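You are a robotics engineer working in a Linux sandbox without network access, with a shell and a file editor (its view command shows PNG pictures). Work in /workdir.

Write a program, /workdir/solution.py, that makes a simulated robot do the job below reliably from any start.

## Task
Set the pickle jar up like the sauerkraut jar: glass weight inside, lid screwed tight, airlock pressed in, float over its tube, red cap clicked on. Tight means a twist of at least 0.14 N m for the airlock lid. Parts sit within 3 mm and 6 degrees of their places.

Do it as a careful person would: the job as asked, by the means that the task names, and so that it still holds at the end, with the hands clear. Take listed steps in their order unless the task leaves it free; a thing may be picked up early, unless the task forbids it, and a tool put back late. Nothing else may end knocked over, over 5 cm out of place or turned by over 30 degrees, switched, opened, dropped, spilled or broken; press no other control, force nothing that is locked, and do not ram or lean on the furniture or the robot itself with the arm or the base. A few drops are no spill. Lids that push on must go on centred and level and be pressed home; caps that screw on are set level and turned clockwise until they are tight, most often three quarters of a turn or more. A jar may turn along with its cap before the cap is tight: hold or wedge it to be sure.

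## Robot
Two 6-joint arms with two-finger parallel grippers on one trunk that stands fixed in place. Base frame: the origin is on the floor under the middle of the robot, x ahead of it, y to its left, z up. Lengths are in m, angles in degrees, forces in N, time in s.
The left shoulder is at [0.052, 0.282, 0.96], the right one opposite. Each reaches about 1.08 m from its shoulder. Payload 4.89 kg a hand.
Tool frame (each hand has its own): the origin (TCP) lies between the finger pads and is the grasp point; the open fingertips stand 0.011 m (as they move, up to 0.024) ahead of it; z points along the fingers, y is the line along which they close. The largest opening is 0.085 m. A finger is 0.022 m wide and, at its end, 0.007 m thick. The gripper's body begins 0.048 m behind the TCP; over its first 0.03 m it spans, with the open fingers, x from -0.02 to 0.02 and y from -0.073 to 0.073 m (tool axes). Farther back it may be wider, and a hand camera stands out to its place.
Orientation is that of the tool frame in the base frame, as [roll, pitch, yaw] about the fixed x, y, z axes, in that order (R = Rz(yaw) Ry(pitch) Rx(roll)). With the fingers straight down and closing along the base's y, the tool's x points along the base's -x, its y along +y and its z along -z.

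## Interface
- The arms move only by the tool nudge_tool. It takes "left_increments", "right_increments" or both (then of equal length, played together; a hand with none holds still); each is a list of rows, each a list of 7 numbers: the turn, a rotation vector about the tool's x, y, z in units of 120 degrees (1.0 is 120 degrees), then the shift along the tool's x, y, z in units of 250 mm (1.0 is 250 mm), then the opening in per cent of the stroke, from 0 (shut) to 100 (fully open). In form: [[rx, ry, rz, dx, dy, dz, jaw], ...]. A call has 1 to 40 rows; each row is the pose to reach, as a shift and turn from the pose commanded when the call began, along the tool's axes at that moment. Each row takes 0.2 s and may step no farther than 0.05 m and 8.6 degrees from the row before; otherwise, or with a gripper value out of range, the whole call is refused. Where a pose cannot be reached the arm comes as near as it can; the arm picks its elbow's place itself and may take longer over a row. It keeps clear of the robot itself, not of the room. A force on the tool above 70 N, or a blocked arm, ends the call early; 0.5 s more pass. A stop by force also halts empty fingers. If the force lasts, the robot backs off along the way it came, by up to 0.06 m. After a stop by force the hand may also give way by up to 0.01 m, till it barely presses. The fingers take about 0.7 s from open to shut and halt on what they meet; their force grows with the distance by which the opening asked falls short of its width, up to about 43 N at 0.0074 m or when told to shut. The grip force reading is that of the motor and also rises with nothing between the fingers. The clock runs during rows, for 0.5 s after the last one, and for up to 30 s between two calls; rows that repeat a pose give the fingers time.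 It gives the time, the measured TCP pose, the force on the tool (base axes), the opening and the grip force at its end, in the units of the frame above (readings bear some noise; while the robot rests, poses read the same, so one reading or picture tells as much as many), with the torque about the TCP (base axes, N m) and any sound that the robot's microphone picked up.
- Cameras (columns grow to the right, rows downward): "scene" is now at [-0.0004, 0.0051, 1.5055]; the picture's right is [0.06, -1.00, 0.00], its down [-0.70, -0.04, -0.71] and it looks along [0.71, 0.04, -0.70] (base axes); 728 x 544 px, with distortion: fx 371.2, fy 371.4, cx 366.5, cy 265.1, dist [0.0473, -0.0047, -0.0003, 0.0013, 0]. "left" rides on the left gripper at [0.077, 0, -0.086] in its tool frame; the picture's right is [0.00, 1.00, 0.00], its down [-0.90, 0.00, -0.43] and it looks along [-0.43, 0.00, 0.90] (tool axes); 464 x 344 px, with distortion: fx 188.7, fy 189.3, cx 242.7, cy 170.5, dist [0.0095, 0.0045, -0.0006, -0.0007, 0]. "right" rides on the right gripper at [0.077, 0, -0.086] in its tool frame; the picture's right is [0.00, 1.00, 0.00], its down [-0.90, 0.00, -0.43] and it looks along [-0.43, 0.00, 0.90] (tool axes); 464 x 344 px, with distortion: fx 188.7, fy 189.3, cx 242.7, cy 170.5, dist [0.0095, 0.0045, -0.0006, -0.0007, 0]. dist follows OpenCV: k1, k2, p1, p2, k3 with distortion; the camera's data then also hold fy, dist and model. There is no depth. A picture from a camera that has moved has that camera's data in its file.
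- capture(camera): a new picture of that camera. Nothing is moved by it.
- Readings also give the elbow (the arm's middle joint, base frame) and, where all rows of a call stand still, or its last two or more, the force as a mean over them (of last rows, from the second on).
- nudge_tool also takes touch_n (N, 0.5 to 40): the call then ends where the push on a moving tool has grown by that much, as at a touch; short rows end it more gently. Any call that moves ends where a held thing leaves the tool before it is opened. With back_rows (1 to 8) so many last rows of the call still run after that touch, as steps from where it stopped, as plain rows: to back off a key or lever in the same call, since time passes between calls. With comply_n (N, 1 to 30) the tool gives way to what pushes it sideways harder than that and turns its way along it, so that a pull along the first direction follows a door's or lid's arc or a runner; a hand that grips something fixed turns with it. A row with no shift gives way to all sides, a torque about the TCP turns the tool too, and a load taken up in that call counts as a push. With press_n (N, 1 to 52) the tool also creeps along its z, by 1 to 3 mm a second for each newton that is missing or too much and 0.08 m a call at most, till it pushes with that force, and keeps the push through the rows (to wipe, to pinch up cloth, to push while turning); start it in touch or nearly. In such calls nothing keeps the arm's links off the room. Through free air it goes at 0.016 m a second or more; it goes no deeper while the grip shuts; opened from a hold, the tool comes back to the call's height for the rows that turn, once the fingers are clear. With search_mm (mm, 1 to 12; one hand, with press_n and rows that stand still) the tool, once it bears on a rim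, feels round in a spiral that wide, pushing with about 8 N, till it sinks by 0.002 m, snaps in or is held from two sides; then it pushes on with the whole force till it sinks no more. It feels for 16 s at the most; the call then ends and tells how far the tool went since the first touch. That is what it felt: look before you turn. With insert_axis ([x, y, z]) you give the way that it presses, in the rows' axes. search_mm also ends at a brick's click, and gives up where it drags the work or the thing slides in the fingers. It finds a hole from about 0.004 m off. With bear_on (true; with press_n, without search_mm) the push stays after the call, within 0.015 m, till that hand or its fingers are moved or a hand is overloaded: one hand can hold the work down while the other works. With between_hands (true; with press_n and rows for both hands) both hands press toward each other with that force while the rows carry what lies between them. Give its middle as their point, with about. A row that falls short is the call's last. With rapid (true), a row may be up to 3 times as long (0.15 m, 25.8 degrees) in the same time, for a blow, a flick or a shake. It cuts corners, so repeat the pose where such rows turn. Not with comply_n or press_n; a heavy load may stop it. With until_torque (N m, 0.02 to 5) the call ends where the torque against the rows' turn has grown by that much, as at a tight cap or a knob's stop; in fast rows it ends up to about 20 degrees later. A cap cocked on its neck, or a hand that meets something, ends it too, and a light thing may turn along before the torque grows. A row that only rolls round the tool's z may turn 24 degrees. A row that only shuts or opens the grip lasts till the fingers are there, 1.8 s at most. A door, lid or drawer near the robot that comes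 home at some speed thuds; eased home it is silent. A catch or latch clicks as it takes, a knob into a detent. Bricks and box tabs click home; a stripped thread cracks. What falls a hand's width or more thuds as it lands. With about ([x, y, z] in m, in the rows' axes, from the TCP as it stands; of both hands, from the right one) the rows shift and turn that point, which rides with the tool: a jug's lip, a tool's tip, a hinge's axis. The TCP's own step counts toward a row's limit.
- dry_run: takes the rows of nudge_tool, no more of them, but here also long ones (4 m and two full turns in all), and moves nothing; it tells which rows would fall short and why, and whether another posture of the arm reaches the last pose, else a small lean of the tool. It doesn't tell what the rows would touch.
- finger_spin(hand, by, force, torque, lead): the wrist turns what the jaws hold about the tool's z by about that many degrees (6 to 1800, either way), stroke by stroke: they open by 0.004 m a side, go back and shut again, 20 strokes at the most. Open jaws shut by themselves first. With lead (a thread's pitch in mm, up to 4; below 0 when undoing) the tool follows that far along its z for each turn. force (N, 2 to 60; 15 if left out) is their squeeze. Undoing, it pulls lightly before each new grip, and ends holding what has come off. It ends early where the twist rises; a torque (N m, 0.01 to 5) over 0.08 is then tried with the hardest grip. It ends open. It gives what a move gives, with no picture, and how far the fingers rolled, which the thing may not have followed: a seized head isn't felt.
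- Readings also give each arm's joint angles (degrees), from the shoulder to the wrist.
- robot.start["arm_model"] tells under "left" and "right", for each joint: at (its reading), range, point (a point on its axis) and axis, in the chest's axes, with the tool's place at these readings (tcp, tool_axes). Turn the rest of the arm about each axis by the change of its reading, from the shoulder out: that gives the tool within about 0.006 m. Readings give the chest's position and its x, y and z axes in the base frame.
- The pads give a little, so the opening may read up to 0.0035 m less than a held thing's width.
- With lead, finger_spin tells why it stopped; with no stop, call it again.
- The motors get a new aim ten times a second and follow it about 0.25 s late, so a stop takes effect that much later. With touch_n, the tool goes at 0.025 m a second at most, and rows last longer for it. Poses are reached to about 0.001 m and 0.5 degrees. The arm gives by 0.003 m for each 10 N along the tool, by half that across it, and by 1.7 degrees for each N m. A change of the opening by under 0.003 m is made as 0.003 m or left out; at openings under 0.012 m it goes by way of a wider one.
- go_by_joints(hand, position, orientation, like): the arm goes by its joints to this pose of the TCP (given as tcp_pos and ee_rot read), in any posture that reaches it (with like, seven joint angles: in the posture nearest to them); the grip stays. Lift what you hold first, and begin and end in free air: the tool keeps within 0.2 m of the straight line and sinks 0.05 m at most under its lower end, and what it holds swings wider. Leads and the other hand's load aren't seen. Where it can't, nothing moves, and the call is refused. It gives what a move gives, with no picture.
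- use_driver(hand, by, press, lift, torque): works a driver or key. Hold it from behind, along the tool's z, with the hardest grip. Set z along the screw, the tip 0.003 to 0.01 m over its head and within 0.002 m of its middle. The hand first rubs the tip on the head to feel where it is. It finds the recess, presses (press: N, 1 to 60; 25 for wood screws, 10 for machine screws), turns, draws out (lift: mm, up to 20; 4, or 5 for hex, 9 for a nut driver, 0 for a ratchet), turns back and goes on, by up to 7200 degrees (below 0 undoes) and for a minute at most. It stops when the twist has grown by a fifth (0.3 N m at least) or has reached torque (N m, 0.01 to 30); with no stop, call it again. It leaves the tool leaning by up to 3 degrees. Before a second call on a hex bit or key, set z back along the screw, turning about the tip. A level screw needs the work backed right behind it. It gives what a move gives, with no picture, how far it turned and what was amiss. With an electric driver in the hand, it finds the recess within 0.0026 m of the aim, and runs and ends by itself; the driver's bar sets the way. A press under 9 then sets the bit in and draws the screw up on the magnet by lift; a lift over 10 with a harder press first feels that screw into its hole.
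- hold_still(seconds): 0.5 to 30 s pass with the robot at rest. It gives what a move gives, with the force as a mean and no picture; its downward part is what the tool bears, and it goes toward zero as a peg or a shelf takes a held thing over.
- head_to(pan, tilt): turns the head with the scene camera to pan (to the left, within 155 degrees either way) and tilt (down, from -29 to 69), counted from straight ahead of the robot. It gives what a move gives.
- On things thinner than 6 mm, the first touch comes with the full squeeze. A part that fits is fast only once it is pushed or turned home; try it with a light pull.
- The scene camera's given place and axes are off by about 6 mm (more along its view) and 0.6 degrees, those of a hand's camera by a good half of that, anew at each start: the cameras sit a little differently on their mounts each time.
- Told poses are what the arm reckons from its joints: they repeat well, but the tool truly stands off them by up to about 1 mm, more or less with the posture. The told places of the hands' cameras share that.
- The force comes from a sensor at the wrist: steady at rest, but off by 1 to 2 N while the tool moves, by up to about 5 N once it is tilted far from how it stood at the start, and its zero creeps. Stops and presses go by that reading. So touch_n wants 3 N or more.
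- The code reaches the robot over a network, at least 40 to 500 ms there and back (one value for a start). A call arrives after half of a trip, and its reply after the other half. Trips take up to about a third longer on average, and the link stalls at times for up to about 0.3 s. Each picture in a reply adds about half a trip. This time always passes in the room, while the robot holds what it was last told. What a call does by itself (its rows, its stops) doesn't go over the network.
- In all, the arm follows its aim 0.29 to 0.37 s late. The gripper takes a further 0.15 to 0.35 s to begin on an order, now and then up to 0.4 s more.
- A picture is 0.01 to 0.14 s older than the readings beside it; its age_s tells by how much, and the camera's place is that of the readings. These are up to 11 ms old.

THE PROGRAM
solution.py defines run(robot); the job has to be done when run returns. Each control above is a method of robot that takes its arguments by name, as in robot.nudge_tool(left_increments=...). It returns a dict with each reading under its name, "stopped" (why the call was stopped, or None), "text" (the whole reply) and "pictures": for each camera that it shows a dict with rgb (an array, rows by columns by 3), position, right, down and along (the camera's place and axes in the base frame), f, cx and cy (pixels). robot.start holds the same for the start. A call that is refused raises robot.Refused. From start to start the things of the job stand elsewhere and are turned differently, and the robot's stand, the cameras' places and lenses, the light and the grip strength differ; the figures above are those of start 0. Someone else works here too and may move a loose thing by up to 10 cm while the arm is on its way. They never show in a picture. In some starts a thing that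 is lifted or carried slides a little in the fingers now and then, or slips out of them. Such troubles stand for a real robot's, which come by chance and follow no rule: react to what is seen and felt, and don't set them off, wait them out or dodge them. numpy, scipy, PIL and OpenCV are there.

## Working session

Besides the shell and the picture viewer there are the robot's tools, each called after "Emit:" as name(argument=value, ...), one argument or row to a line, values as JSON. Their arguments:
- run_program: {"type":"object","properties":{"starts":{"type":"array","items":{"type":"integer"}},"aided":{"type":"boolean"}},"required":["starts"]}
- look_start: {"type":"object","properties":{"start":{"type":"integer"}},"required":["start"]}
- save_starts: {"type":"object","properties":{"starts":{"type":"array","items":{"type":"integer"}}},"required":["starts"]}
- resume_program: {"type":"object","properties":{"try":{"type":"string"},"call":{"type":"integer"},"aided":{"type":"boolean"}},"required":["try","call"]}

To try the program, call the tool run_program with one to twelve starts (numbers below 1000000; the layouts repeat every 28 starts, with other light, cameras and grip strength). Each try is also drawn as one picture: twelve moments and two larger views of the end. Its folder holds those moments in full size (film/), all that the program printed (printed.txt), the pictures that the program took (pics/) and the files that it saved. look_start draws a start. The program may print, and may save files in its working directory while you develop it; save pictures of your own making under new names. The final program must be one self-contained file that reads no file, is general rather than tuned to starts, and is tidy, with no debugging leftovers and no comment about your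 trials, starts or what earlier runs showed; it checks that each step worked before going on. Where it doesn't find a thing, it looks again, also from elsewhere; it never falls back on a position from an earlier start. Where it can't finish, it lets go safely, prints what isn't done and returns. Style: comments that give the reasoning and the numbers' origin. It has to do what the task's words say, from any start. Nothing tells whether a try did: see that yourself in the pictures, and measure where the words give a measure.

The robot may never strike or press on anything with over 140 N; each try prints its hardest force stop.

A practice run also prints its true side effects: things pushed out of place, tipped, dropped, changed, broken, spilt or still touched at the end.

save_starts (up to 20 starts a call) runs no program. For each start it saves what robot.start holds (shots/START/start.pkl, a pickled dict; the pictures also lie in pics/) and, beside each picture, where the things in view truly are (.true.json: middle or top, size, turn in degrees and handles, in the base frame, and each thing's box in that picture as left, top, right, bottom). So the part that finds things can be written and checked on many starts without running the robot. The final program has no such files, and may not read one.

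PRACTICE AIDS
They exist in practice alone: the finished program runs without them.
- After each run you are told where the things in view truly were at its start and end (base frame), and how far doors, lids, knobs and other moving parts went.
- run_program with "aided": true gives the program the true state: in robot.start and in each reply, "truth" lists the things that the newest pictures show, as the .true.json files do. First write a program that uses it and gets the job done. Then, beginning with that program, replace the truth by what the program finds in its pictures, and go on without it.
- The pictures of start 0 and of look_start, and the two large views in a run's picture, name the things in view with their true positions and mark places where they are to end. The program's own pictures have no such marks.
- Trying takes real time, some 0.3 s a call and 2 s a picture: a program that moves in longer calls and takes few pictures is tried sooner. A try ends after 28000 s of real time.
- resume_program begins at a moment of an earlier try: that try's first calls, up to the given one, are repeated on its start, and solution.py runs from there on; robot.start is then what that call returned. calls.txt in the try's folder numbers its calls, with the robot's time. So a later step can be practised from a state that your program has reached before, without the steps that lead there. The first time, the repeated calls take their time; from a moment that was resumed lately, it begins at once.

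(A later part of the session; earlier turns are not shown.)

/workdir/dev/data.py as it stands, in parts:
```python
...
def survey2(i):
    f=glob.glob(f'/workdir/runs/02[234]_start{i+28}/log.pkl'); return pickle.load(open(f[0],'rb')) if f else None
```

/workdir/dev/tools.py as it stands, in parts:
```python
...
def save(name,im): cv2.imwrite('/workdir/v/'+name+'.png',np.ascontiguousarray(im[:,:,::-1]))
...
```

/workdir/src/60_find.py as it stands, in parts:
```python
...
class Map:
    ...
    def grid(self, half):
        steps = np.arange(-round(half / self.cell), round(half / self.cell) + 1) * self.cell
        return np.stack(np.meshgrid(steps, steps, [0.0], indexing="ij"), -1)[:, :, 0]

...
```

```bash
cd /workdir && cat src/50_views.py src/55_fit.py src/60_find.py
```

```text
# ---------------------------------------------------------------- pictures

def camera_of(picture):
    """A picture's camera as it is told; its axes are the picture's right, down and along."""
    return Thing("camera", picture["position"], np.transpose([picture[k] for k in ("right", "down", "along")]))


def finger_hulls(gap):
    """Corners of convex bodies that cover the gripper as its camera sees it, in the tool frame."""
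    half, tip = gap / 2, fingertip(gap)
    pad = [(PAD, half, tip), (PAD, half + 0.007, tip), (PAD, half, tip - 0.038), (0.008, half + 0.0135, tip - 0.008),
           (0.008, half + 0.018, tip - 0.038)]
    inner = [(0.014, half, tip - 0.042), (0.014, half + 0.014, tip - 0.034), (0.020, 0.006, -0.075),
             (0.020, 0.045, -0.075)]
    outer = [(0.014, half + 0.008, tip - 0.040), (0.014, half + 0.030, tip - 0.042), (0.014, 0.072, -0.075),
             (0.014, 0.030, -0.075)]
    body = [(0.020, 0.0, -0.053), (0.020, 0.020, -0.053), (0.036, 0.0, -0.075), (0.028, 0.040, -0.075)]
    return [np.array([(i * x, side * y, z) for x, y, z in hull for i in (-1, 1)])
            for hull in (pad, inner, outer, body) for side in (-1, 1)]


class View:
    """A new picture of a hand's camera, with the tool's pose and opening at that time."""

    def __init__(self, hand, picture):
        self.hand, self.gap, self.lens = hand, hand.gap, picture
        told = camera_of(picture)
        self.R = told.axes @ hand.told_mount.axes.T
        self.p = told.origin - self.R @ hand.told_mount.origin
        self.rgb = cv2.GaussianBlur(picture["rgb"].astype(np.float32), (0, 0), 0.6)

    @property
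    def camera(self):
        return self.hand.mount.carried(self.p, self.R)

    def pixels(self, points):
        """Column and row of points; those behind the camera or far to its side land off the picture."""
        camera, lens = self.camera, self.lens
        x, y, z = np.moveaxis((points - camera.origin) @ camera.axes, -1, 0)
        z = np.maximum(z, np.hypot(x, y) / 3 + 1e-9)
        x, y = x / z, y / z
        k1, k2, p1, p2, k3 = lens["dist"]
        r2 = np.minimum(x * x + y * y, 2.6)  # the picture's corners; the polynomial is no good beyond
        gain = 1 + r2 * (k1 + r2 * (k2 + r2 * k3))
        return np.stack([lens["cx"] + lens["f"] * (x * gain + 2 * p1 * x * y + p2 * (r2 + 2 * x * x)),
                         lens["cy"] + lens["fy"] * (y * gain + 2 * p2 * x * y + p1 * (r2 + 2 * y * y))], -1)

    def past(self, hulls=(), fingers=True):
        """1 for the pixels that are over 2 px clear of the picture's edge, the gripper and convex bodies."""
        free = np.zeros(self.rgb.shape[:2], np.float32)
        free[2:-2, 2:-2] = 1
        for hull in [*hulls, *(self.p + hull @ self.R.T for hull in finger_hulls(self.gap) if fingers)]:
            corners = cv2.convexHull(np.round(self.pixels(hull)).astype(np.int32))
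            cv2.fillConvexPoly(free, corners, 0)
            cv2.polylines(free, [corners], True, 0, 3)
        return free


def sample(image, pixels):
    """An image's values at a table of pixel places; 0 off the picture."""
    return cv2.remap(image, pixels.astype(np.float32), None, cv2.INTER_LINEAR)


# ---------------------------------------------------------------- fitting outlines

# The cylinders (radius, from, to) whose edges show in pictures, measured like SHAPES. Of the jar
# that is its brine, as the glass hardly shows.
OUTLINES = {
    "jar": [(0.038, 0.007, 0.0945), (0.0335, 0.1255, 0.1265)],
    "weight": [(0.0262, 0.001, 0.0102), (0.0083, 0.0115, 0.0275)],
    "lid": [(0.0368, 0.0008, 0.018), (0.0127, 0.018, 0.032), (0.0088, 0.0325, 0.0333)],
    "airlock": [(0.0173, 0.0183, 0.0858), (0.015, 0.022, 0.0858), (0.003, 0.0, 0.018), (0.004, 0.022, 0.061)],
    "float": [(0.01125, 0.0005, 0.047)],
    "cap": [(0.0202, 0.0003, 0.0122)],
    "sauerkraut": [(0.040, 0.004, 0.098), (0.037, 0.112, 0.130), (0.0205, 0.205, 0.217)],
}
WOOD = unit(np.array([199.0, 153.0, 105.0]))  # the table's mean colour in pictures
# Shadows and grain change mostly the wood's brightness, so such a change counts only a quarter.
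CONTRAST = np.eye(3) - 0.75 * np.outer(WOOD, WOOD)


class Prism:
    """An upright piece of a thing, from the corners (x, y) of its base, counterclockwise."""

    def __init__(self, thing, base, low, high):
        self.thing, self.round = thing, len(base) > 4
        self.low, self.high = (thing.origin + np.insert(base, 2, z, axis=1) @ thing.axes.T for z in (low, high))
        self.corners = np.concatenate([self.low, self.high])

    def edges(self, eye):
        """The ends of the edges that can be seen from a point."""
        low, high, axis = self.low, self.high, self.thing.axis
        next_low, next_high = np.roll(low, -1, 0), np.roll(high, -1, 0)
        wall = dot(np.cross(next_low - low, axis), eye - low) > 0
        foot, top = wall | (dot(eye - low[0], axis) < 0), wall | (dot(eye - high[0], axis) > 0)
        side = wall != np.roll(wall, 1)
        return (np.concatenate([low[foot], high[top], low[side]]),
                np.concatenate([next_low[foot], next_high[top], high[side]]))


def prisms(thing):
    square = np.array([(1, 1), (-1, 1), (-1, -1), (1, -1)])
    if thing.kind == "block":
        return [Prism(thing, square * BLOCK[:2] / 2, 0.0, BLOCK[2])]
    if thing.kind == "stand":
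        return [Prism(thing, square * [STAND_DEPTH, STAND_WIDTH], 0.0, 0.002)]
    t = np.radians(np.arange(0, 360, 7.5))
    return [Prism(thing, radius * np.stack([np.cos(t), np.sin(t)], -1), low, high)
            for radius, low, high in OUTLINES[thing.kind]]


def finger_edges(gap):
    """The ends of the pads' edges that stand against the background, in the tool frame."""
    half, tip = gap / 2 + 0.00015, fingertip(gap) - 0.00015  # the sizes that calibrated pictures show
    line = np.array([(0.0087, half + 0.0076, tip - 0.006), (0.0087, half + 0.0076, tip), (0.0087, half, tip),
                     (-PAD, half, tip), (-PAD, half, tip - 0.030)])
    lines = np.array([line, line * [1, -1, 1]])
    return lines[:, :-1].reshape(-1, 3), lines[:, 1:].reshape(-1, 3)


class Outline:
    """Points on a model's edges, each with the picture's edges that lie across it."""

    STEP = 0.5  # px between samples across an edge

    def __init__(self, view, starts, ends, free, reach):
        self.view = view
        lengths = norm(view.pixels(ends) - view.pixels(starts))
        counts = np.clip(np.round(lengths / 2.5), 1, 60).astype(int)
        shares = np.concatenate([(np.arange(count) + 0.5) / count for count in counts])[:, None]
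        starts, ends = np.repeat(starts, counts, 0), np.repeat(ends, counts, 0)
        self.points = starts + shares * (ends - starts)
        pixels = view.pixels(self.points)
        along = unit(view.pixels(self.points + 1e-5 * unit(ends - starts)) - pixels)
        across = along[:, ::-1] * [1, -1]
        # How many px a point moves across its edge for each m that it moves in space.
        self.gradients = np.stack([dot(view.pixels(self.points + 1e-5 * e) - pixels, across) for e in np.eye(3)], -1) / 1e-5
        # Neighbours within 2.5 px share their errors, so they share their weight.
        self.weights = np.repeat(np.minimum(lengths / counts / 2.5, 1), counts) * (sample(free, pixels[None])[0] > 0.99)

        steps = np.arange(-reach - 1, reach + 1.1, self.STEP)
        line = pixels[:, None] + steps[:, None] * across[:, None]
        profile = sum(sample(view.rgb, line + k * along[:, None]) for k in (-1.5, 0, 1.5)) / 3
        slope = norm((profile[:, 2:] - profile[:, :-2]) @ CONTRAST) / (profile.mean((1, 2))[:, None] + 40)
        before, here, after = slope[:, :-2], slope[:, 1:-1], slope[:, 2:]
        peak = (here > before) & (here >= after) & (sample(free, line[:, 2:-2]) > 0.99)
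        self.offsets = steps[2:-2] + peak * self.STEP * (after - before) / np.maximum(2 * (2 * here - before - after), 1e-9)
        self.clearness = peak * here**2 / (here**2 + 0.035**2)  # grain and noise reach about 0.02

    def matches(self, shifts, blur):
        """How well each of the picture's edges matches its point, moved across by shifts."""
        return self.clearness * np.exp(-0.5 * ((self.offsets - shifts[:, None]) / blur) ** 2)

    def scores(self, shifts, blur):
        """How much of the outline lies on edges, for each column of shifts."""
        reach = (self.offsets.shape[1] - 1) / 2 * self.STEP
        steps = np.arange(-reach, reach + 0.1, self.STEP)
        table = np.stack([self.matches(np.full(len(shifts), s), blur).max(1) for s in steps], -1)
        index = np.round((shifts + reach) / self.STEP).astype(int)
        within = (index >= 0) & (index < len(steps))
        return self.weights @ (np.take_along_axis(table, index * within, 1) * within)


class Guess:
    """Things that move as one. freedom has a row (shift, turn) for each move that they may be off by."""

    def __init__(self, things, freedom, in_tool=False):
        self.things, self.freedom, self.in_tool = things, np.reshape(freedom, (-1, 6)), in_tool
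        self.pivot, self.amounts = things[0].middle, np.zeros(len(self.freedom))
        self.seen = self.support = 0.0

    def move(self, amounts):
        shift, turn = np.split(amounts @ self.freedom, 2)
        for thing in self.things:
            thing.origin = self.pivot + shift + spin(turn) @ (thing.origin - self.pivot)
            thing.axes = spin(turn) @ thing.axes
        self.pivot, self.amounts = self.pivot + shift, self.amounts + amounts

    def slopes(self, outline):
        """How many px each point of an outline moves across its edge for each unit of freedom."""
        points, gradients, view = outline.points, outline.gradients, outline.view
        if self.in_tool:
            points, gradients = (points - view.p) @ view.R, gradients @ view.R
        slopes = np.hstack([gradients, np.radians(np.cross(points - self.pivot, gradients))]) @ self.freedom.T
        return -slopes if self.things[0].kind == "camera" else slopes

    def outlines(self, view, others, reach):
        """The outlines in a view, without what nearer pieces hide. A camera is placed by the fingers."""
        if self.things[0].kind == "camera":
            if self.things[0] is not view.hand.mount:
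                return []
            ends = (view.p + points @ view.R.T for points in finger_edges(view.gap))
            return [Outline(view, *ends, view.past(fingers=False), reach)]
        eye, outlines = view.camera.origin, []
        own = [piece for thing in self.things for piece in prisms(thing.carried(view.p, view.R) if self.in_tool else thing)]
        solid = [piece for piece in own + [piece for thing in others for piece in prisms(thing)]
                 if piece.thing.kind not in ("airlock", "jar")]
        for piece in own:
            away = norm(piece.corners.mean(0) - eye)
            nearer = [other.corners for other in solid if norm(other.corners.mean(0) - eye) < away]
            outlines.append(Outline(view, *piece.edges(eye), view.past(nearer), reach))
        return outlines


def fit(views, guesses, things=()):
    """Moves the guesses so that their outlines lie on the edges in the views; things may hide them.

    Each guess first tries many poses within its freedom, as a part has several rims that could
    be taken for each other. Then all are refined together, each edge counting as far as it
    matches. Last, each is told how much of its outline was seen and what share lay on edges.
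    """
    def outlines_of(guess, reach):
        found = []
        for view in views:
            others = [thing.carried(view.p, view.R) if other.in_tool else thing for other in guesses
                      for thing in other.things if other is not guess and thing.kind != "camera"]
            found += guess.outlines(view, [*others, *things], reach)
        return found

    for guess in guesses:
        trials = np.random.default_rng(0).normal(size=(len(guess.freedom), 3000)) * np.linspace(0, 1.6, 3000)
        scores = sum(outline.scores(guess.slopes(outline) @ trials, 1.0) for outline in outlines_of(guess, 14))
        guess.move(trials[:, np.argmax(scores - 0.5 * np.sum(trials**2, 0))])

    for blurs in ((2.0, 1.6, 1.3, 1.0, 1.0), (1.0, 0.8, 0.7, 0.7, 0.7)):
        terms = [(guess, outline, np.hstack([other.slopes(outline) * (other is guess or other.things[0] is outline.view.hand.mount)
                                             for other in guesses]))
                 for guess in guesses for outline in outlines_of(guess, 5)]
        moved = np.concatenate([guess.amounts for guess in guesses])
        step = np.zeros(len(moved))
        for blur in blurs:
            normal, pull = np.eye(len(moved)), -moved
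            for _, outline, slopes in terms:
                shares = outline.matches(slopes @ step, blur)
                shares *= (outline.weights / (shares.sum(1) + 0.25))[:, None]  # a point may have no edge
                normal = normal + slopes.T @ (slopes * shares.sum(1)[:, None])
                pull = pull + slopes.T @ dot(shares, outline.offsets)
            step = np.linalg.solve(normal, pull)
        for guess, amounts in zip(guesses, np.split(step, np.cumsum([len(guess.amounts) for guess in guesses]))):
            guess.move(amounts)

    for guess in guesses:
        own = [(outline, slopes) for owner, outline, slopes in terms if owner is guess]
        guess.seen = sum(outline.weights.sum() for outline, _ in own)
        guess.support = sum(outline.weights @ outline.matches(slopes @ step, 1.0).max(1)
                            for outline, slopes in own) / max(guess.seen, 1)


def freedom(shifts=(), turns=()):
    """Rows for a Guess from the likely shifts and turns (rotation vectors)."""
    return [[*shift, 0, 0, 0] for shift in shifts] + [[0, 0, 0, *turn] for turn in turns]


def mount_guess(hand):
    """A hand's camera sits about 3 mm and 0.35 degrees off its told place."""
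    return Guess([hand.mount], freedom(0.0025 * np.eye(3), 0.3 * np.eye(3)), in_tool=True)


def table_guess(things, error):
    """Things on the table may be off sideways by about error; what is not round may be turned, too."""
    turns = [700 * error * UP] if things[0].lying or things[0].kind == "block" else []
    if things[0].kind == "stand":
        turns = [250 * error * UP]
    return Guess(things, freedom(error * np.eye(3)[:2], turns))


def grip_guess(held, error):
    """A held part may have slid along the pads by about error and have pivoted between them."""
    guess = Guess([held], freedom([(error, 0, 0), (0, 0.0003, 0), (0, 0, error)], [(0, 1200 * error, 0)]), in_tool=True)
    return guess


# ---------------------------------------------------------------- finding things by colour

def ramp(values, none, full):
    return np.clip((values - none) / (full - none), 0, 1)


def colours_of(rgb):
    """How far each pixel has each colour, from 0 to 1.

    Hue and saturation are the direction and length of (log red/green, log green/blue), which
    shadows hardly change. The bounds are drawn round the colours that the things have in
    pictures: wood lies at a hue of 40 to 65 degrees, and gloss moves each colour towards white.
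    """
    red, green, blue = np.moveaxis(np.log(rgb + 8), -1, 0)
    hue, saturation = np.degrees(np.arctan2(green - blue, red - green)), np.hypot(red - green, green - blue)
    wood = ramp(hue, 34, 42) * ramp(hue, 76, 66) * ramp(saturation, 0.10, 0.18) * ramp(saturation, 0.68, 0.58)
    light = green - np.log(8 + np.percentile(rgb[..., 1], 90))
    return {
        "wood": wood * ramp(light, -1.2, -0.8),
        "other": 1 - wood,
        "red": ramp(hue, 25, 17) * ramp(hue, -20, -10) * ramp(saturation, 0.12, 0.25),
        "orange": ramp(hue, 18, 26) * ramp(hue, 68, 60) * ramp(saturation, 0.54, 0.68),
        "olive": ramp(hue, 62, 76) * ramp(hue, 125, 110) * ramp(green - blue, 0.18, 0.28),
        "teal": ramp(hue, 68, 90) * ramp(saturation, 0.05, 0.10) * ramp(green - blue, 0.32, 0.24),
        "white": ramp(saturation, 0.20, 0.10) * ramp(light, -1.0, -0.5),
        "grey": ramp(green - blue, 0.28, 0.12) * ramp(saturation, 0.40, 0.28) * ramp(light, -1.5, -1.0),
        "brown": ramp(hue, 44, 36) * ramp(hue, 10, 18) * ramp(saturation, 0.62, 0.52),
    }


# The colour that each thing shows at some heights over its lowest point.
COLOURS = {
    "stand": [("other", 0.0)],
    "sauerkraut": [("olive", 0.05), ("white", 0.13), ("red", 0.212)],
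    "jar": [("olive", 0.02), ("olive", 0.055), ("olive", 0.09)],
    "lid": [("white", 0.016)],
    "cap": [("red", 0.010)],
    "weight": [("teal", 0.007)],
    "float": [("orange", 0.006), ("orange", 0.017), ("orange", 0.04)],
    "block": [("brown", 0.026)],
    "airlock": [("grey", 0.0175)],
}


def poses_on_table(kind):
    """The ways in which a thing can rest on the table, with its middle over the origin."""
    poses = []
    if kind != "airlock":
        headings = {"block": range(0, 90, 10), "stand": range(0, 180, 5)}.get(kind, [0])
        poses += [Thing(kind, TABLE * UP, spin(heading * UP)) for heading in headings]
    if kind in ("airlock", "float"):
        lying = Thing(kind, (TABLE + SHAPES[kind][0][0]) * UP, frame(np.array([1.0, 0, 0]), UP))
        poses += [lying.moved((0, 0), heading) for heading in range(0, 360, 10)]
    return poses


class Map:
    """A square of the table as the views show it from above."""

    def __init__(self, views, centre, half, cell):
        self.views, self.cell = views, cell
        self.colours = [colours_of(view.rgb) for view in views]
        self.spots = self.grid(half) + [*centre[:2], TABLE]

    def grid(self, half):
        steps = np.arange(-round(half / self.cell), round(half / self.cell) + 1) * self.cell
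        return np.stack(np.meshgrid(steps, steps, [0.0], indexing="ij"), -1)[:, :, 0]

    def layer(self, colour, level, things):
        """At a height over each spot: the sum of the colour over the views, and how many views see there."""
        amount = seen = 0
        for view, colours in zip(self.views, self.colours):
            pixels = view.pixels(self.spots + level * UP)
            free = sample(view.past([hull(thing) for thing in things]), pixels)
            amount, seen = amount + free * sample(colours[colour], pixels), seen + free
        return amount, seen

    def candidates(self, kind, things, allowed):
        """Poses of a thing with their scores, the best first: its colour within it less that round it."""
        layers = [(level, *self.layer(colour, level, things)) for colour, level in COLOURS[kind]]
        poses, scores = poses_on_table(kind), []
        around = self.grid(0.26 if kind == "stand" else 0.06)
        for pose in poses:
            parts = []
            for level, amount, seen in layers:
                away = section(pose, around + (TABLE + level) * UP)
                if away.min() < 0:
                    inside, ring = away < -0.001, (away > 0.003) & (away < 0.012)
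                    means = [cv2.filter2D(amount, -1, mask / mask.sum(), borderType=cv2.BORDER_CONSTANT)
                             / (cv2.filter2D(seen, -1, mask / mask.sum(), borderType=cv2.BORDER_CONSTANT) + 0.2) for mask in (inside, ring)]
                    parts.append(means[0] - means[1])
            scores.append(np.mean(parts, 0))
        best, score = np.argmax(scores, 0), np.max(scores, 0) * allowed
        found = []
        for _ in range(3):
            at = np.unravel_index(np.argmax(score), score.shape)
            found.append((score[at], poses[best[at]].moved(self.spots[at])))
            score[norm(self.spots - self.spots[at]) < 0.03] = 0
        return found

    def table(self):
        """Which spots are on the table: the convex hull of the largest wooden patch."""
        amount, seen = self.layer("wood", 0.0, [])
        wood = cv2.morphologyEx((amount > 0.5 * seen + 0.1).astype(np.uint8), cv2.MORPH_OPEN, np.ones((5, 5)))
        contours = cv2.findContours(wood, cv2.RETR_EXTERNAL, cv2.CHAIN_APPROX_SIMPLE)[0]
        return cv2.fillConvexPoly(0 * wood, cv2.convexHull(max(contours, key=cv2.contourArea)), 1)


def section(thing, points):
    """How far level points are outside a thing's level section."""
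    x, y, z = np.moveaxis((points - thing.origin) @ thing.axes, -1, 0)
    if thing.kind in ("block", "stand"):
        half = BLOCK[:2] / 2 if thing.kind == "block" else (STAND_DEPTH, STAND_WIDTH)
        return outside(abs(x) - half[0], abs(y) - half[1])
    if thing.lying:
        return thing.distance(points)
    return np.hypot(x, y) - max([radius for radius, low, high in SHAPES[thing.kind] if low <= z.mean() <= high], default=-1)


def hull(thing):
    """Corners of a convex body round a thing."""
    corners = [piece.corners for piece in prisms(thing)]
    if thing.kind == "stand":
        corners.append(thing.origin + np.array([(STAND_TOP[0], y, STAND_TOP[1]) for y in (-STAND_WIDTH, STAND_WIDTH)]) @ thing.axes.T)
    return np.concatenate(corners)
```

```bash
cd /workdir && for f in aided fixed brief data tools t_find t_close t_held survey2; do echo "#### $f"; cat dev/$f.py; done
```

```text
#### aided
import pickle,traceback
np.set_printoptions(precision=4,suppress=True,linewidth=200)
NAMES={'pickle jar':'jar','glass weight':'weight','airlock lid':'lid','airlock':'airlock','airlock float':'float','airlock cap':'cap','drying block':'block','sauerkraut jar':'sauerkraut','chew tower leaflet':'stand'}
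LOG=[]
import builtins
OUT=open('out.txt','w')
def print(*a):
    builtins.print(*a,file=OUT,flush=True)
    if a and str(a[0]).startswith(('DONE','FAILED')): builtins.print(str(a[0]))
class Spy:
    def __init__(s,r): s.r=r; s.Refused=r.Refused; s.start=dict(r.start); s.last=None
    def __getattr__(s,n):
        def f(**k):
            rep=getattr(s.r,n)(**k)
            if n!='capture':
                s.last=rep
                t=' ; '.join(l for l in rep['text'].split('\n') if l.startswith(('heard','stopped')) and 'asked' not in l)
                if t: print('   [%.0f] %s'%(rep['t'],t[:200]))
            return rep
        return f
class Aided(Job):
    def note(self,*a): print('  ',*[round(float(x),4) if isinstance(x,float) else x for x in a])
    def snap(self,hand,tag):
        rep=self.robot.capture(camera=hand.side if hand else 'scene'); cam=hand.side if hand else 'scene'
        LOG.append(dict(tag=tag,cam=cam,pic=rep['pictures'][cam],truth=rep.get('truth'),poses={s:(h.p.copy(),h.R.copy(),h.gap) for s,h in self.hands.items()},
            held=(hand.held.kind,hand.held.origin.copy(),hand.held.axes.copy()) if hand and hand.held else None,things={k:(t.origin.copy(),t.axes.copy()) for k,t in self.things.items()}))
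        return {NAMES[t['name']]:t for t in rep['truth'] if t['name'] in NAMES}
    def thing(self,k,t):
        c=np.array(t['centre']); Rz=spin([0,0,t['yaw']])
        if k=='airlock' and t['tilt']>60:
            ax=self.things[k].axis if k in self.things else -Rz[:,0]; ax=unit(ax*[1,1,0]); c[2]=0.7575
            return Thing(k,c-0.043*ax,frame(ax,UP))
        if t['tilt']>5: raise SystemError(f'{k} is tilted {t}')
        return Thing(k,[c[0],c[1],t['foot_top_z'][0]],Rz)
    def survey(self):
        for h in self.hands.values(): self.park(h)
        T=self.snap(None,'scene')
        for k in ('jar','weight','lid','airlock','float','cap'): self.things[k]=self.thing(k,T[k])
        self.things.update(fixed_for(self.things['jar']))
    def free_spots(self,thing):
        sk=self.things['sauerkraut']; X,Y=np.meshgrid(np.arange(-0.33,0.1,0.02),np.arange(-0.03,0.5,0.02))
        P=sk.origin+np.stack([X.ravel(),Y.ravel(),0*X.ravel()+0.017],-1)@(sk.axes@spin([0,0,90])).T
        clear=np.min([t.distance(P) for t in self.things.values() if t.kind!=thing.kind],0)
        rank=-3*np.minimum(clear,0.11)+0.5*norm(P-thing.middle)+3*np.maximum(P[:,0]-0.8,0); sp=[]
        for j in np.argsort(rank):
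            if clear[j]>0.06 and all(norm(P[j]-q)>0.08 for q in sp): sp.append(P[j])
        return sp[:4]
    def look_at(self,hand,kind):
        T=self.snap(hand,'at '+kind)
        if kind not in T: T=self.snap(None,'scene')
        old=self.things[kind]; new=self.things[kind]=self.thing(kind,T[kind])
        if norm(old.origin-new.origin)>0.003: print('   MOVED',kind,new.origin-old.origin)
        return new
    def close_on(self,hand,kind,width):
        self.snap(hand,'before '+kind); print('grip',kind,hand.side,'tilt %.0f'%tilt_for(self.things[kind].seen_from(hand.p,hand.R)),'w',width)
        super().close_on(hand,kind,width)
    def slide(self,hand,T):
        k=hand.held.kind
        if k in T:
            d=hand.R.T@(T[k]['centre']-hand.part.middle); dt=T[k]['tilt']-angle_between(hand.part.axis,UP)
            if norm(d)>0.002 or abs(dt)>2: print('   SLID',k,d,'tilt %.0f'%dt)
            d[1]=0
            if norm(d)>0.0015: hand.held.origin+=d
    def look_in_hand(self,hand): self.slide(hand,self.snap(hand,'held '+hand.held.kind))
    def look_over_jar(self,hand):
        p,R=hand.p,hand.R
        if in_range(joints_for(hand.side,p+0.05*UP,R)):
            hand.line(p+0.05*UP); self.snap(hand,'high '+hand.held.kind); hand.line(p,R)
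        T=self.snap(hand,'over '+hand.held.kind); self.slide(hand,T)
        if 'jar' in T:
            d=(T['jar']['centre']-self.things['jar'].origin)[:2]
            if norm(d)>0.002: print('   JAR MOVED',d)
            self.shift_jar(np.array(T['jar']['centre']))
def run(robot):
    job=Aided(Spy(robot))
    try:
        job.survey()
        for step in (job.put_weight,job.put_lid,job.screw_lid,job.put_airlock,job.put_float,job.put_cap):
            for attempt in range(2):
                try:
                    step(); break
                except Trouble as e:
                    print('TROUBLE',step.__name__,e)
                    h=[h for h in job.hands.values() if norm(h.p-PARK*MIRROR[h.side])>0.02][0]
                    print('   hand',h.p,h.gap, h.held and h.part.origin)
                    T=job.snap(h,'trouble')
                    if h.held and h.gap>h.width-0.005: raise
                    k=step.__name__.split('_')[1]
                    h.held=None; h.jaws(0.085 if k=='lid' else 0.06); h.line(h.p+0.05*UP); T.update(job.snap(h,'trouble2'))
                    job.park(h); T.update(job.snap(None,'scene')); print('   now',T.get(k))
                    if k=='airlock' and k not in job.things or attempt: raise
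                    job.things[k]=job.thing(k,T[k])
        for h in job.hands.values():
            if norm(h.p-PARK*MIRROR[h.side])>0.02: job.snap(h,'end')
            job.park(h)
        T=job.snap(None,'scene'); print('DONE',{k:((np.array(T[k]['centre'])-T['jar']['centre'])*1000).round().astype(int).tolist()+[T[k]['tilt']] for k in SEATS if k in T})
    except Exception as e:
        print('FAILED',repr(e)[:300]); 
        if not isinstance(e,(Trouble,SystemError)): print(traceback.format_exc())
    pickle.dump(LOG,open('log.pkl','wb'))
#### fixed
FIXED=[
([0.798, 0.128], {'block': ([0.79, -0.05, 0.74], -90.0), 'sauerkraut': ([0.99, -0.03, 0.74], -90.0), 'stand': ([0.881, 0.53, 0.74], 0.0)}),
([0.858, -0.04], {'block': ([0.84, -0.15, 0.74], -90.0), 'sauerkraut': ([1.04, -0.13, 0.74], -90.0), 'stand': ([0.931, 0.43, 0.74], 0.0)}),
([0.887, 0.11], {'block': ([0.84, 0.0, 0.74], -90.0), 'sauerkraut': ([1.04, 0.02, 0.74], -90.0), 'stand': ([0.931, 0.58, 0.74], 0.0)}),
([0.815, 0.112], {'block': ([0.84, 0.0, 0.74], -90.0), 'sauerkraut': ([1.04, 0.02, 0.74], -90.0), 'stand': ([0.931, 0.58, 0.74], 0.0)}),
([0.767, 0.078], {'block': ([0.89, -0.15, 0.74], -90.0), 'sauerkraut': ([1.09, -0.13, 0.74], -90.0), 'stand': ([0.981, 0.43, 0.74], 0.0)}),
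([0.78, 0.018], {'block': ([0.89, -0.05, 0.74], -90.0), 'sauerkraut': ([1.09, -0.03, 0.74], -90.0), 'stand': ([0.981, 0.53, 0.74], 0.0)}),
([0.946, 0.24], {'block': ([0.89, 0.05, 0.74], -90.0), 'sauerkraut': ([1.09, 0.07, 0.74], -90.0), 'stand': ([0.981, 0.63, 0.74], 0.0)}),
([0.876, 0.075], {'block': ([0.74, -0.05, 0.74], -90.0), 'sauerkraut': ([0.94, -0.03, 0.74], -90.0), 'stand': ([0.831, 0.53, 0.74], 0.0)}),
([0.811, 0.17], {'block': ([0.79, 0.05, 0.74], -90.0), 'sauerkraut': ([0.99, 0.07, 0.74], -90.0), 'stand': ([0.881, 0.63, 0.74], 0.0)}),
([0.638, 0.051], {'block': ([0.559, -0.064, 0.74], -135.0), 'sauerkraut': ([0.714, -0.191, 0.74], -135.0), 'stand': ([1.033, 0.282, 0.74], -45.0)}),
([0.859, 0.151], {'block': ([0.89, 0.0, 0.74], -90.0), 'sauerkraut': ([1.09, 0.02, 0.74], -90.0), 'stand': ([0.981, 0.58, 0.74], 0.0)}),
([0.675, -0.028], {'block': ([0.84, 0.0, 0.74], -90.0), 'sauerkraut': ([1.04, 0.02, 0.74], -90.0), 'stand': ([0.931, 0.58, 0.74], 0.0)}),
([0.857, 0.072], {'block': ([0.84, -0.05, 0.74], -90.0), 'sauerkraut': ([1.04, -0.03, 0.74], -90.0), 'stand': ([0.931, 0.53, 0.74], 0.0)}),
([0.774, 0.133], {'block': ([0.839, -0.101, 0.74], -90.0), 'sauerkraut': ([0.99, -0.13, 0.74], -90.0), 'stand': ([0.881, 0.43, 0.74], 0.0)}),
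([0.882, 0.063], {'block': ([0.8, -0.061, 0.74], -92.0), 'sauerkraut': ([0.99, -0.03, 0.74], -90.0), 'stand': ([0.881, 0.53, 0.74], 0.0)}),
([0.7, 0.135], {'block': ([0.725, -0.134, 0.74], -105.0), 'sauerkraut': ([0.94, -0.08, 0.74], -90.0), 'stand': ([0.831, 0.48, 0.74], 0.0)}),
([0.918, 0.162], {'block': ([0.79, 0.0, 0.74], -90.0), 'sauerkraut': ([0.99, 0.02, 0.74], -90.0), 'stand': ([0.881, 0.58, 0.74], 0.0)}),
([0.676, 0.331], {'block': ([0.79, -0.05, 0.74], -90.0), 'sauerkraut': ([0.99, -0.03, 0.74], -90.0), 'stand': ([0.881, 0.53, 0.74], 0.0)}),
([0.896, 0.295], {'block': ([0.89, 0.05, 0.74], -90.0), 'sauerkraut': ([1.09, 0.07, 0.74], -90.0), 'stand': ([0.981, 0.63, 0.74], 0.0)}),
([0.698, 0.123], {'block': ([0.816, 0.021, 0.74], -107.0), 'sauerkraut': ([0.94, 0.02, 0.74], -90.0), 'stand': ([0.831, 0.58, 0.74], 0.0)}),
([0.678, -0.062], {'block': ([0.736, -0.187, 0.74], -90.0), 'sauerkraut': ([0.99, -0.13, 0.74], -90.0), 'stand': ([0.881, 0.43, 0.74], 0.0)}),
([0.728, 0.165], {'block': ([0.89, -0.05, 0.74], -90.0), 'sauerkraut': ([1.09, -0.03, 0.74], -90.0), 'stand': ([0.981, 0.53, 0.74], 0.0)}),
([0.796, 0.106], {'block': ([0.89, 0.0, 0.74], -90.0), 'sauerkraut': ([1.09, 0.02, 0.74], -90.0), 'stand': ([0.981, 0.58, 0.74], 0.0)}),
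([0.887, 0.104], {'block': ([0.932, -0.068, 0.74], -110.0), 'sauerkraut': ([1.09, -0.03, 0.74], -90.0), 'stand': ([0.981, 0.53, 0.74], 0.0)}),
([0.723, -0.058], {'block': ([0.892, -0.083, 0.74], -79.0), 'sauerkraut': ([1.04, -0.03, 0.74], -90.0), 'stand': ([0.931, 0.53, 0.74], 0.0)}),
([0.788, 0.231], {'block': ([0.89, -0.05, 0.74], -90.0), 'sauerkraut': ([1.09, -0.03, 0.74], -90.0), 'stand': ([0.981, 0.53, 0.74], 0.0)}),
([0.74, 0.141], {'block': ([0.79, 0.0, 0.74], -90.0), 'sauerkraut': ([0.99, 0.02, 0.74], -90.0), 'stand': ([0.881, 0.58, 0.74], 0.0)}),
([0.897, 0.095], {'block': ([0.84, -0.05, 0.74], -90.0), 'sauerkraut': ([1.04, -0.03, 0.74], -90.0), 'stand': ([0.931, 0.53, 0.74], 0.0)}),
]
def fixed_for(jar):
    return {k:Thing(k,o,spin([0,0,y])) for k,(o,y) in min(FIXED,key=lambda f:norm(np.array(f[0])-jar.origin[:2]))[1].items()}
#### brief
import sys,glob,re
for d in sorted(glob.glob(f'/workdir/runs/{sys.argv[1]}_*'),key=lambda d:int(d.split('start')[1])):
    L=[re.sub(r'\s+',' ',l.strip()) for l in open(d+'/out.txt')]
    turns=[l.split()[1:] for l in L if l.startswith('turn')]
    out=[]
    if turns: out.append('lid %s tw %s/%s z %s'%(turns[-1][0],turns[-2][1] if len(turns)>1 else '',turns[-1][1],turns[-1][3]))
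    for k in('weight','lid','airlock','cap'):
        n=sum(l.startswith(k+' [') for l in L)
        if n>1: out.append(f'{k}x{n}')
    out+=[l[:170] for l in L if not l.startswith(('turn','grip','weight [','lid [','airlock [','cap [')) and 'heard: snap' not in l]
    print(d.split('_')[-1],' | '.join(out)[:int(sys.argv[2]) if len(sys.argv)>2 else 700])
#### data
import pickle,glob,sys,numpy as np
sys.path.insert(0,'/workdir/dev')
from tools import *
def survey(i):
    f=[g for g in glob.glob(f'/workdir/runs/*_start{i}/log.pkl') if g.split('/')[-2][:3] in('009','010','011','012')][0]
    return pickle.load(open(f,'rb'))
def alltruth(i):
    T=truth(i)
    for e in survey(i):
        for t in e['truth'] or []: T[t['name']]=t
    return T
def load(pattern='/workdir/src/*.py'):
    import types
    m=types.ModuleType('S'); src=''
    for f in sorted(glob.glob(pattern)):
        exec(compile(open(f).read(),f,'exec'),m.__dict__)
    return m
NAMES={'pickle jar':'jar','glass weight':'weight','airlock lid':'lid','airlock':'airlock','airlock float':'float','airlock cap':'cap','drying block':'block','sauerkraut jar':'sauerkraut','chew tower leaflet':'stand'}
def thing_of(S,t):
    k=NAMES[t['name']]; c=np.array(t['centre']); yaw=t['yaw']; Rz=S.spin([0,0,yaw])
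    if k=='stand': return S.Thing(k,[c[0],c[1],0.74],S.spin([0,0,yaw-90]))
    if k=='airlock' and t['tilt']>60:
        ax=-Rz[:,0]; c[2]=0.7575
        return S.Thing(k,c-0.043*ax,S.frame(ax,S.UP))
    return S.Thing(k,[c[0],c[1],t['foot_top_z'][0]],Rz)
def world(S,i):
    T=alltruth(i); W={NAMES[n]:thing_of(S,t) for n,t in T.items() if n in NAMES}
    if 'stand' not in W:
        s=W['sauerkraut']; W['stand']=S.Thing('stand',s.origin+[-0.109,0.56,0])
    return W
def logs(pat='02[01]'):
    for f in sorted(glob.glob(f'/workdir/runs/{pat}_start*/log.pkl')):
        yield f.split('/')[-2],pickle.load(open(f,'rb'))
def tr(e): return {NAMES[t['name']]:t for t in e['truth'] or [] if t['name'] in NAMES}
class FakeHand:
    def __init__(s,S,e):
        p,R,s.gap=e['poses'][e['cam']]; s.side=e['cam']; s.held=None
        s.told_mount=S.camera_of(e['pic']).seen_from(p,R); s.mount=S.Thing('camera',s.told_mount.origin,s.told_mount.axes)
def views(S,L,hands=None):
    hands={} if hands is None else hands; out=[]
    for e in L:
        if e['cam']=='scene': continue
        h=hands.setdefault(e['cam'],None) or FakeHand(S,e); hands[e['cam']]=h
        h.gap=e['poses'][e['cam']][2]; h.held=S.Thing(*e['held']) if e.get('held') else None
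        v=S.View(h,e['pic']); v.e=e; v.tag=e['tag']; out.append(v)
    return out,hands
def draw(S,v,things,z=3,box=None,fingers=True,gamma=0.7):
    g=cv2.resize(((v.lens['rgb']/255.)**gamma*255).astype(np.uint8),None,fx=z,fy=z,interpolation=cv2.INTER_CUBIC)
    segs=[p.edges(v.camera.origin) for t in things for p in S.prisms(t)]
    if fingers: segs.append([v.p+q@v.R.T for q in S.finger_edges(v.gap)])
    for a,b in segs:
        for p,q in zip(a,b):
            n=max(1,int(np.linalg.norm(v.pixels(p)-v.pixels(q))/2.5))
            for t in (np.arange(n)+.5)/n:
                x,y=((v.pixels(p+t*(q-p))+.5)*z-.5).round().astype(int)
                if 0<=x<g.shape[1] and 0<=y<g.shape[0]: g[y:y+2,x:x+2]=(0,255,255)
    if box is not None:
        c,w,h=box; x,y=(np.array(c)*z).astype(int); x=int(np.clip(x-w//2,0,g.shape[1]-w)); y=int(np.clip(y-h//2,0,g.shape[0]-h)); g=g[y:y+h,x:x+w]
    return g
def true_things(S,v):
    "upright, not held things of a view, at their true places"
    out={}
    for k,t in tr(v.e).items():
        if k=='stand' or t['tilt']>1 or (v.e.get('held') and v.e['held'][0]==k): continue
        c=t['centre']; out[k]=S.Thing(k,[c[0],c[1],t['foot_top_z'][0]],S.spin([0,0,t['yaw']]))
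    return out
def calib_truth(S,V,hand,kinds=('lid','cap','block','float')):
    "fit the mount to true things"
    g=S.mount_guess(hand); V=[v for v in V if v.hand is hand]
    for reach,blurs in ((8,(4,3,2,1.5)),(4,(1.5,1,1)),(3,(1,.7,.7,.7))):
        terms=[]
        for v in V:
            T=true_things(S,v); held=[S.Thing(*v.e['held']).carried(v.p,v.R)] if v.e.get('held') else []
            for k in kinds:
                if k in T and not(k=='float' and T[k].origin[2]>0.75):
                    for o in S.Guess([T[k]],[]).outlines(v,[t for q,t in T.items() if q!=k]+held,reach):
                        o.weights=o.weights*min(1,20/max(o.weights.sum(),1)); terms.append((o,g.slopes(o)))
        step=np.zeros(6)
        for b in blurs:
            N,p=np.eye(6)*.3,-g.amounts*.3
            for o,J in terms:
                s=o.matches(J@step,b); s*=(o.weights/(s.sum(1)+.25))[:,None]; N=N+J.T@(J*s.sum(1)[:,None]); p=p+J.T@(s*o.offsets).sum(1)
            step=np.linalg.solve(N,p)
        g.move(step)
    g.cov=np.linalg.inv(N); return g
def survey2(i):
    f=glob.glob(f'/workdir/runs/02[234]_start{i+28}/log.pkl'); return pickle.load(open(f[0],'rb')) if f else None
#### tools
import pickle,json,numpy as np,cv2
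np.set_printoptions(precision=4,suppress=True,linewidth=200)
def start(i): return pickle.load(open(f'/workdir/shots/{i}/start.pkl','rb'))
def truth(i):
    th={}
    for c in ('scene','left','right'):
        for t in json.load(open(f'/workdir/shots/{i}/pics/000_{c}.true.json'))['things']: th[t['name']]=t
    return th
def proj(pic,P):
    q=(np.asarray(P)-pic['position'])@np.array([pic['right'],pic['down'],pic['along']]).T
    z=np.maximum(q[...,2],1e-3);x=q[...,0]/z;y=q[...,1]/z
    k1,k2,p1,p2,k3=pic['dist'];r=np.minimum(x*x+y*y,4);g=1+r*(k1+r*(k2+r*k3))
    return np.stack([pic['f']*(x*g+2*p1*x*y+p2*(r+2*x*x))+pic['cx'],pic['fy']*(y*g+p1*(r+2*y*y)+2*p2*x*y)+pic['cy']],-1)
def ortho(pic,z,x0,x1,y0,y1,res):
    X,Y=np.meshgrid(np.arange(x1,x0,-res),np.arange(y1,y0,-res),indexing='ij')
    uv=proj(pic,np.stack([X,Y,0*X+z],-1)).astype(np.float32)
    return cv2.remap(pic['rgb'],uv[...,0],uv[...,1],cv2.INTER_LINEAR)
def grid(ims,cols):
    h=max(i.shape[0] for i in ims); w=max(i.shape[1] for i in ims)
    ims=[cv2.copyMakeBorder(i,0,h-i.shape[0],0,w-i.shape[1],0) for i in ims]
    while len(ims)%cols: ims.append(np.zeros_like(ims[0]))
    return np.vstack([np.hstack(ims[k:k+cols]) for k in range(0,len(ims),cols)])
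def save(name,im): cv2.imwrite('/workdir/v/'+name+'.png',np.ascontiguousarray(im[:,:,::-1]))
def zoom(pic,c,half,n=460,up=(0,0,1),pts=None):
    "virtual camera looking at c; the window is +-half m at c"
    c=np.array(c,float);a=c-pic['position'];a/=np.linalg.norm(a)
    up=np.array(up,float)
    if abs(a@up)>0.98: up=np.array([1.,0,0])
    r=np.cross(a,up);r/=np.linalg.norm(r);d=np.cross(a,r)
    g=(np.arange(n)-(n-1)/2)/(n/2)*half
    P=c+g[None,:,None]*r+g[:,None,None]*d
    uv=proj(pic,P).astype(np.float32)
    im=cv2.remap(pic['rgb'],uv[...,0],uv[...,1],cv2.INTER_CUBIC)
    if pts is not None:
        v=np.asarray(pts).reshape(-1,3)-pic['position'];v=v*(np.linalg.norm(c-pic['position'])/(v@a))[:,None]
        for x,y in zip(v@r,v@d):
            x=int(round(x/half*n/2+(n-1)/2));y=int(round(y/half*n/2+(n-1)/2))
            if 0<=x<n and 0<=y<n: im[y:y+2,x:x+2]=(0,255,255)
    return im
#### t_find
import sys,time; sys.path.insert(0,'/workdir/dev')
from data import *
S=load(); res={}; ims=[]
for i in range(28):
    V,H=views(S,survey(i)); W=world(S,i); t=time.time()
    S.fit(V,[S.mount_guess(h) for h in H.values()])
    M=S.Map(V,(0.8,0.2),0.6,0.004); tab=M.table(); found=[]; line=''
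    for k in S.COLOURS:
        C=M.candidates(k,found,cv2.dilate(tab,np.ones((5,5))))
        e=[S.norm((c.middle-W[k].middle)[:2]) for s,c in C]
        res.setdefault(k,[]).append([e[0]*1e3,C[0][0],C[1][0]])
        if e[0]>0.012: line+=f' {k}:{np.round(e,3).tolist()} {[round(float(s),2) for s,_ in C]}'
        found.append(W[k])
    if line: print(i,line)
    if i%5==0 or i==9:
        a,s=M.layer('wood',0,[]); im=np.stack([a/(s+.01)*255,s*60,tab*120],-1).astype(np.uint8); ims.append(im[::-1,::-1])
print(time.time()-t)
for k,r in res.items():
    r=np.array(r); print('%-10s'%k,'err med %.1f max %.1f'%(np.median(r[:,0]),r[:,0].max()),'score min %.2f med %.2f'%(r[:,1].min(),np.median(r[:,1])),'second max %.2f'%r[:,2].max(),'margin min %.2f'%(r[:,1]-r[:,2]).min())
save('a',grid(ims,7))
#### t_close
import sys,time; sys.path.insert(0,'/workdir/dev')
from data import *
S=load(); rng=np.random.default_rng(1); res={}; bad=[]; D=[]
M=pickle.load(open('/tmp/mounts.pkl','rb'))
for name,L in logs():
    V,H=views(S,L)
    for side,h in H.items():
        W=[v for v in V if v.hand is h]
        E=[v for v in W if not v.e['held']]
        if len(E)<4: continue
        g=S.mount_guess(h); S.fit(E[:4],[g])
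        if (name,side) in M and M[name,side][2]>=15:
            o,A=M[name,side][:2]; rv=S.Rotation.from_matrix(h.mount.axes@A.T).as_rotvec(degrees=True)
            tcp=np.array([0,0,0.01]); D.append([*((h.mount.origin+h.mount.axes@A.T@(tcp-o)-tcp)*1e3),*rv])
            if len(sys.argv)>1: h.mount.origin,h.mount.axes=o,A
        for v in W:
            a,k=(v.tag.split()+[''])[:2]; T=true_things(S,v)
            held=[S.Thing(*v.e['held']).carried(v.p,v.R)] if v.e.get('held') else []
            if a in('at','before') and k in T and T[k].origin[2]<0.75: ks=[k]
            elif a in('at','before') and k=='lid' and 'lid' in T: ks=['lid']; k='lid on jar'
            elif a in('high','over'): ks=[q for q in {'weight':['jar'],'lid':['jar'],'airlock':['lid'],'float':['lid','airlock'],'cap':['lid','airlock']}[k] if q in T]
            else: continue
            if not ks: continue
            true=T[ks[0]].origin.copy(); d=np.r_[rng.normal(size=2)*0.003,0]
            for q in ks: T[q].origin+=d
            g=S.table_guess([T[q] for q in ks],0.004); S.fit([v],[g],[t for q,t in T.items() if q not in ks]+held)
            err=(T[ks[0]].origin-true)*1e3; w=S.unit((true-v.camera.origin)*[1,1,0]); err=np.array([err@w,err@np.cross(S.UP,w)])
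            res.setdefault(a+' '+k,[]).append([*err,g.seen,g.support])
            if S.norm(err)>2: bad.append((name,v.tag,err.round(1),draw(S,v,[T[q] for q in ks],3,(v.pixels(T[ks[0]].middle),380,380))))
D=np.array(D); print('mount vs truth-calibrated',D.mean(0).round(2),D.std(0).round(2))
for k,r in sorted(res.items()):
    r=np.array(r); print('%-18s n=%3d'%(k,len(r)),'mean',r.mean(0).round(2),'sd',r[:,:2].std(0).round(2),'max',S.norm(r[:,:2]).max().round(1),'min',r[:,2:].min(0).round(2))
print([b[:3] for b in bad])
if bad: save('a',grid([b[3] for b in bad[:15]],5))
#### t_held
import sys,time; sys.path.insert(0,'/workdir/dev')
from data import *
S=load(); rng=np.random.default_rng(1); res={}; bad=[]
for name,L in logs():
    V,H=views(S,L)
    for side,h in H.items():
        W=[v for v in V if v.hand is h]
        E=[v for v in W if not v.e['held']]
        if len(E)<2: continue
        g=S.mount_guess(h); S.fit(E[:4],[g])
        for v in W:
            a,k=(v.tag.split()+[''])[:2]; T=true_things(S,v)
            if k not in tr(v.e): continue
            t=tr(v.e)[k]
            if a in ('at','before') and k=='airlock':
                th=S.Thing(k,*v.e['things'][k]); th=th.moved(t['centre']); true=th.middle; hd=th.heading
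                th=th.moved(true+np.r_[rng.normal(size=2)*0.002,0],rng.normal()*3); g=S.table_guess([th],0.004); S.fit([v],[g],T.values())
                d=(th.middle-true)*1e3; err=np.array([d@th.axis,d@np.cross(S.UP,th.axis),0,(th.heading-hd+180)%360-180]); show=th
            elif v.e['held']:
                th=S.Thing(*v.e['held']); S.grip_guess(th,0.001).move(rng.normal(size=4))
                g=S.grip_guess(th,0.002); S.fit([v],[g]); show=th.carried(v.p,v.R)
                d=(show.middle-t['centre'])*1e3; w=np.cross(v.R[:,1],S.UP); tilt=S.angle_between(show.axis,S.UP)
                err=np.array([d@w,d@v.R[:,1],d[2],tilt-t['tilt']])
            else: continue
            res.setdefault(k+' '+a,[]).append([*err,g.seen,g.support])
            if k=='airlock' and (S.norm(err[:3])>2.5 or abs(err[3])>3): bad.append((name,v.tag,err.round(1).tolist(),round(float(g.support),2),draw(S,v,[show],3,(v.pixels(show.middle),380,380))))
for k,r in sorted(res.items()):
    r=np.array(r); print('%-15s n=%2d'%(k,len(r)),'mean',r.mean(0).round(2),'sd',r[:,:4].std(0).round(2),'min',r[:,4:].min(0).round(2))
print(len(bad),[b[:4] for b in bad[:20]])
if bad: save('a',grid([b[4] for b in bad[:20]],5))
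#### survey2
import pickle
def run(robot):
    job=Job(robot); LOG=[]
    for side in ('right','left'):
        hand=job.turn_to(side); m=MIRROR[side][1]
        for x,y,yaw,tilt,gap in ((0.54,0.17,0,12,0.085),(0.72,0.20,0,26,0.03),(0.84,0.16,70,10,0.06)):
            hand.opening=gap
            hand.travel(np.array([x,0.08-m*y,1.11]),attitude(m*yaw,tilt),job.around()[side]); hand.wait()
            rep=robot.capture(camera=side)
            LOG.append(dict(tag='survey',cam=side,pic=rep['pictures'][side],truth=rep.get('truth'),poses={s:(h.p.copy(),h.R.copy(),h.gap) for s,h in job.hands.items()}))
    pickle.dump(LOG,open('log.pkl','wb'))
```

```bash
cd /workdir && cat > /tmp/a.py <<'EOF'
import sys; sys.path.insert(0,'/workdir/dev')
from data import *
ims=[]
for i in (0,9):
    ims+=[e['pic']['rgb'] for e in survey2(i)]
save('a',grid(ims,3))
EOF
python3 /tmp/a.py
```

```text
(no output)
```

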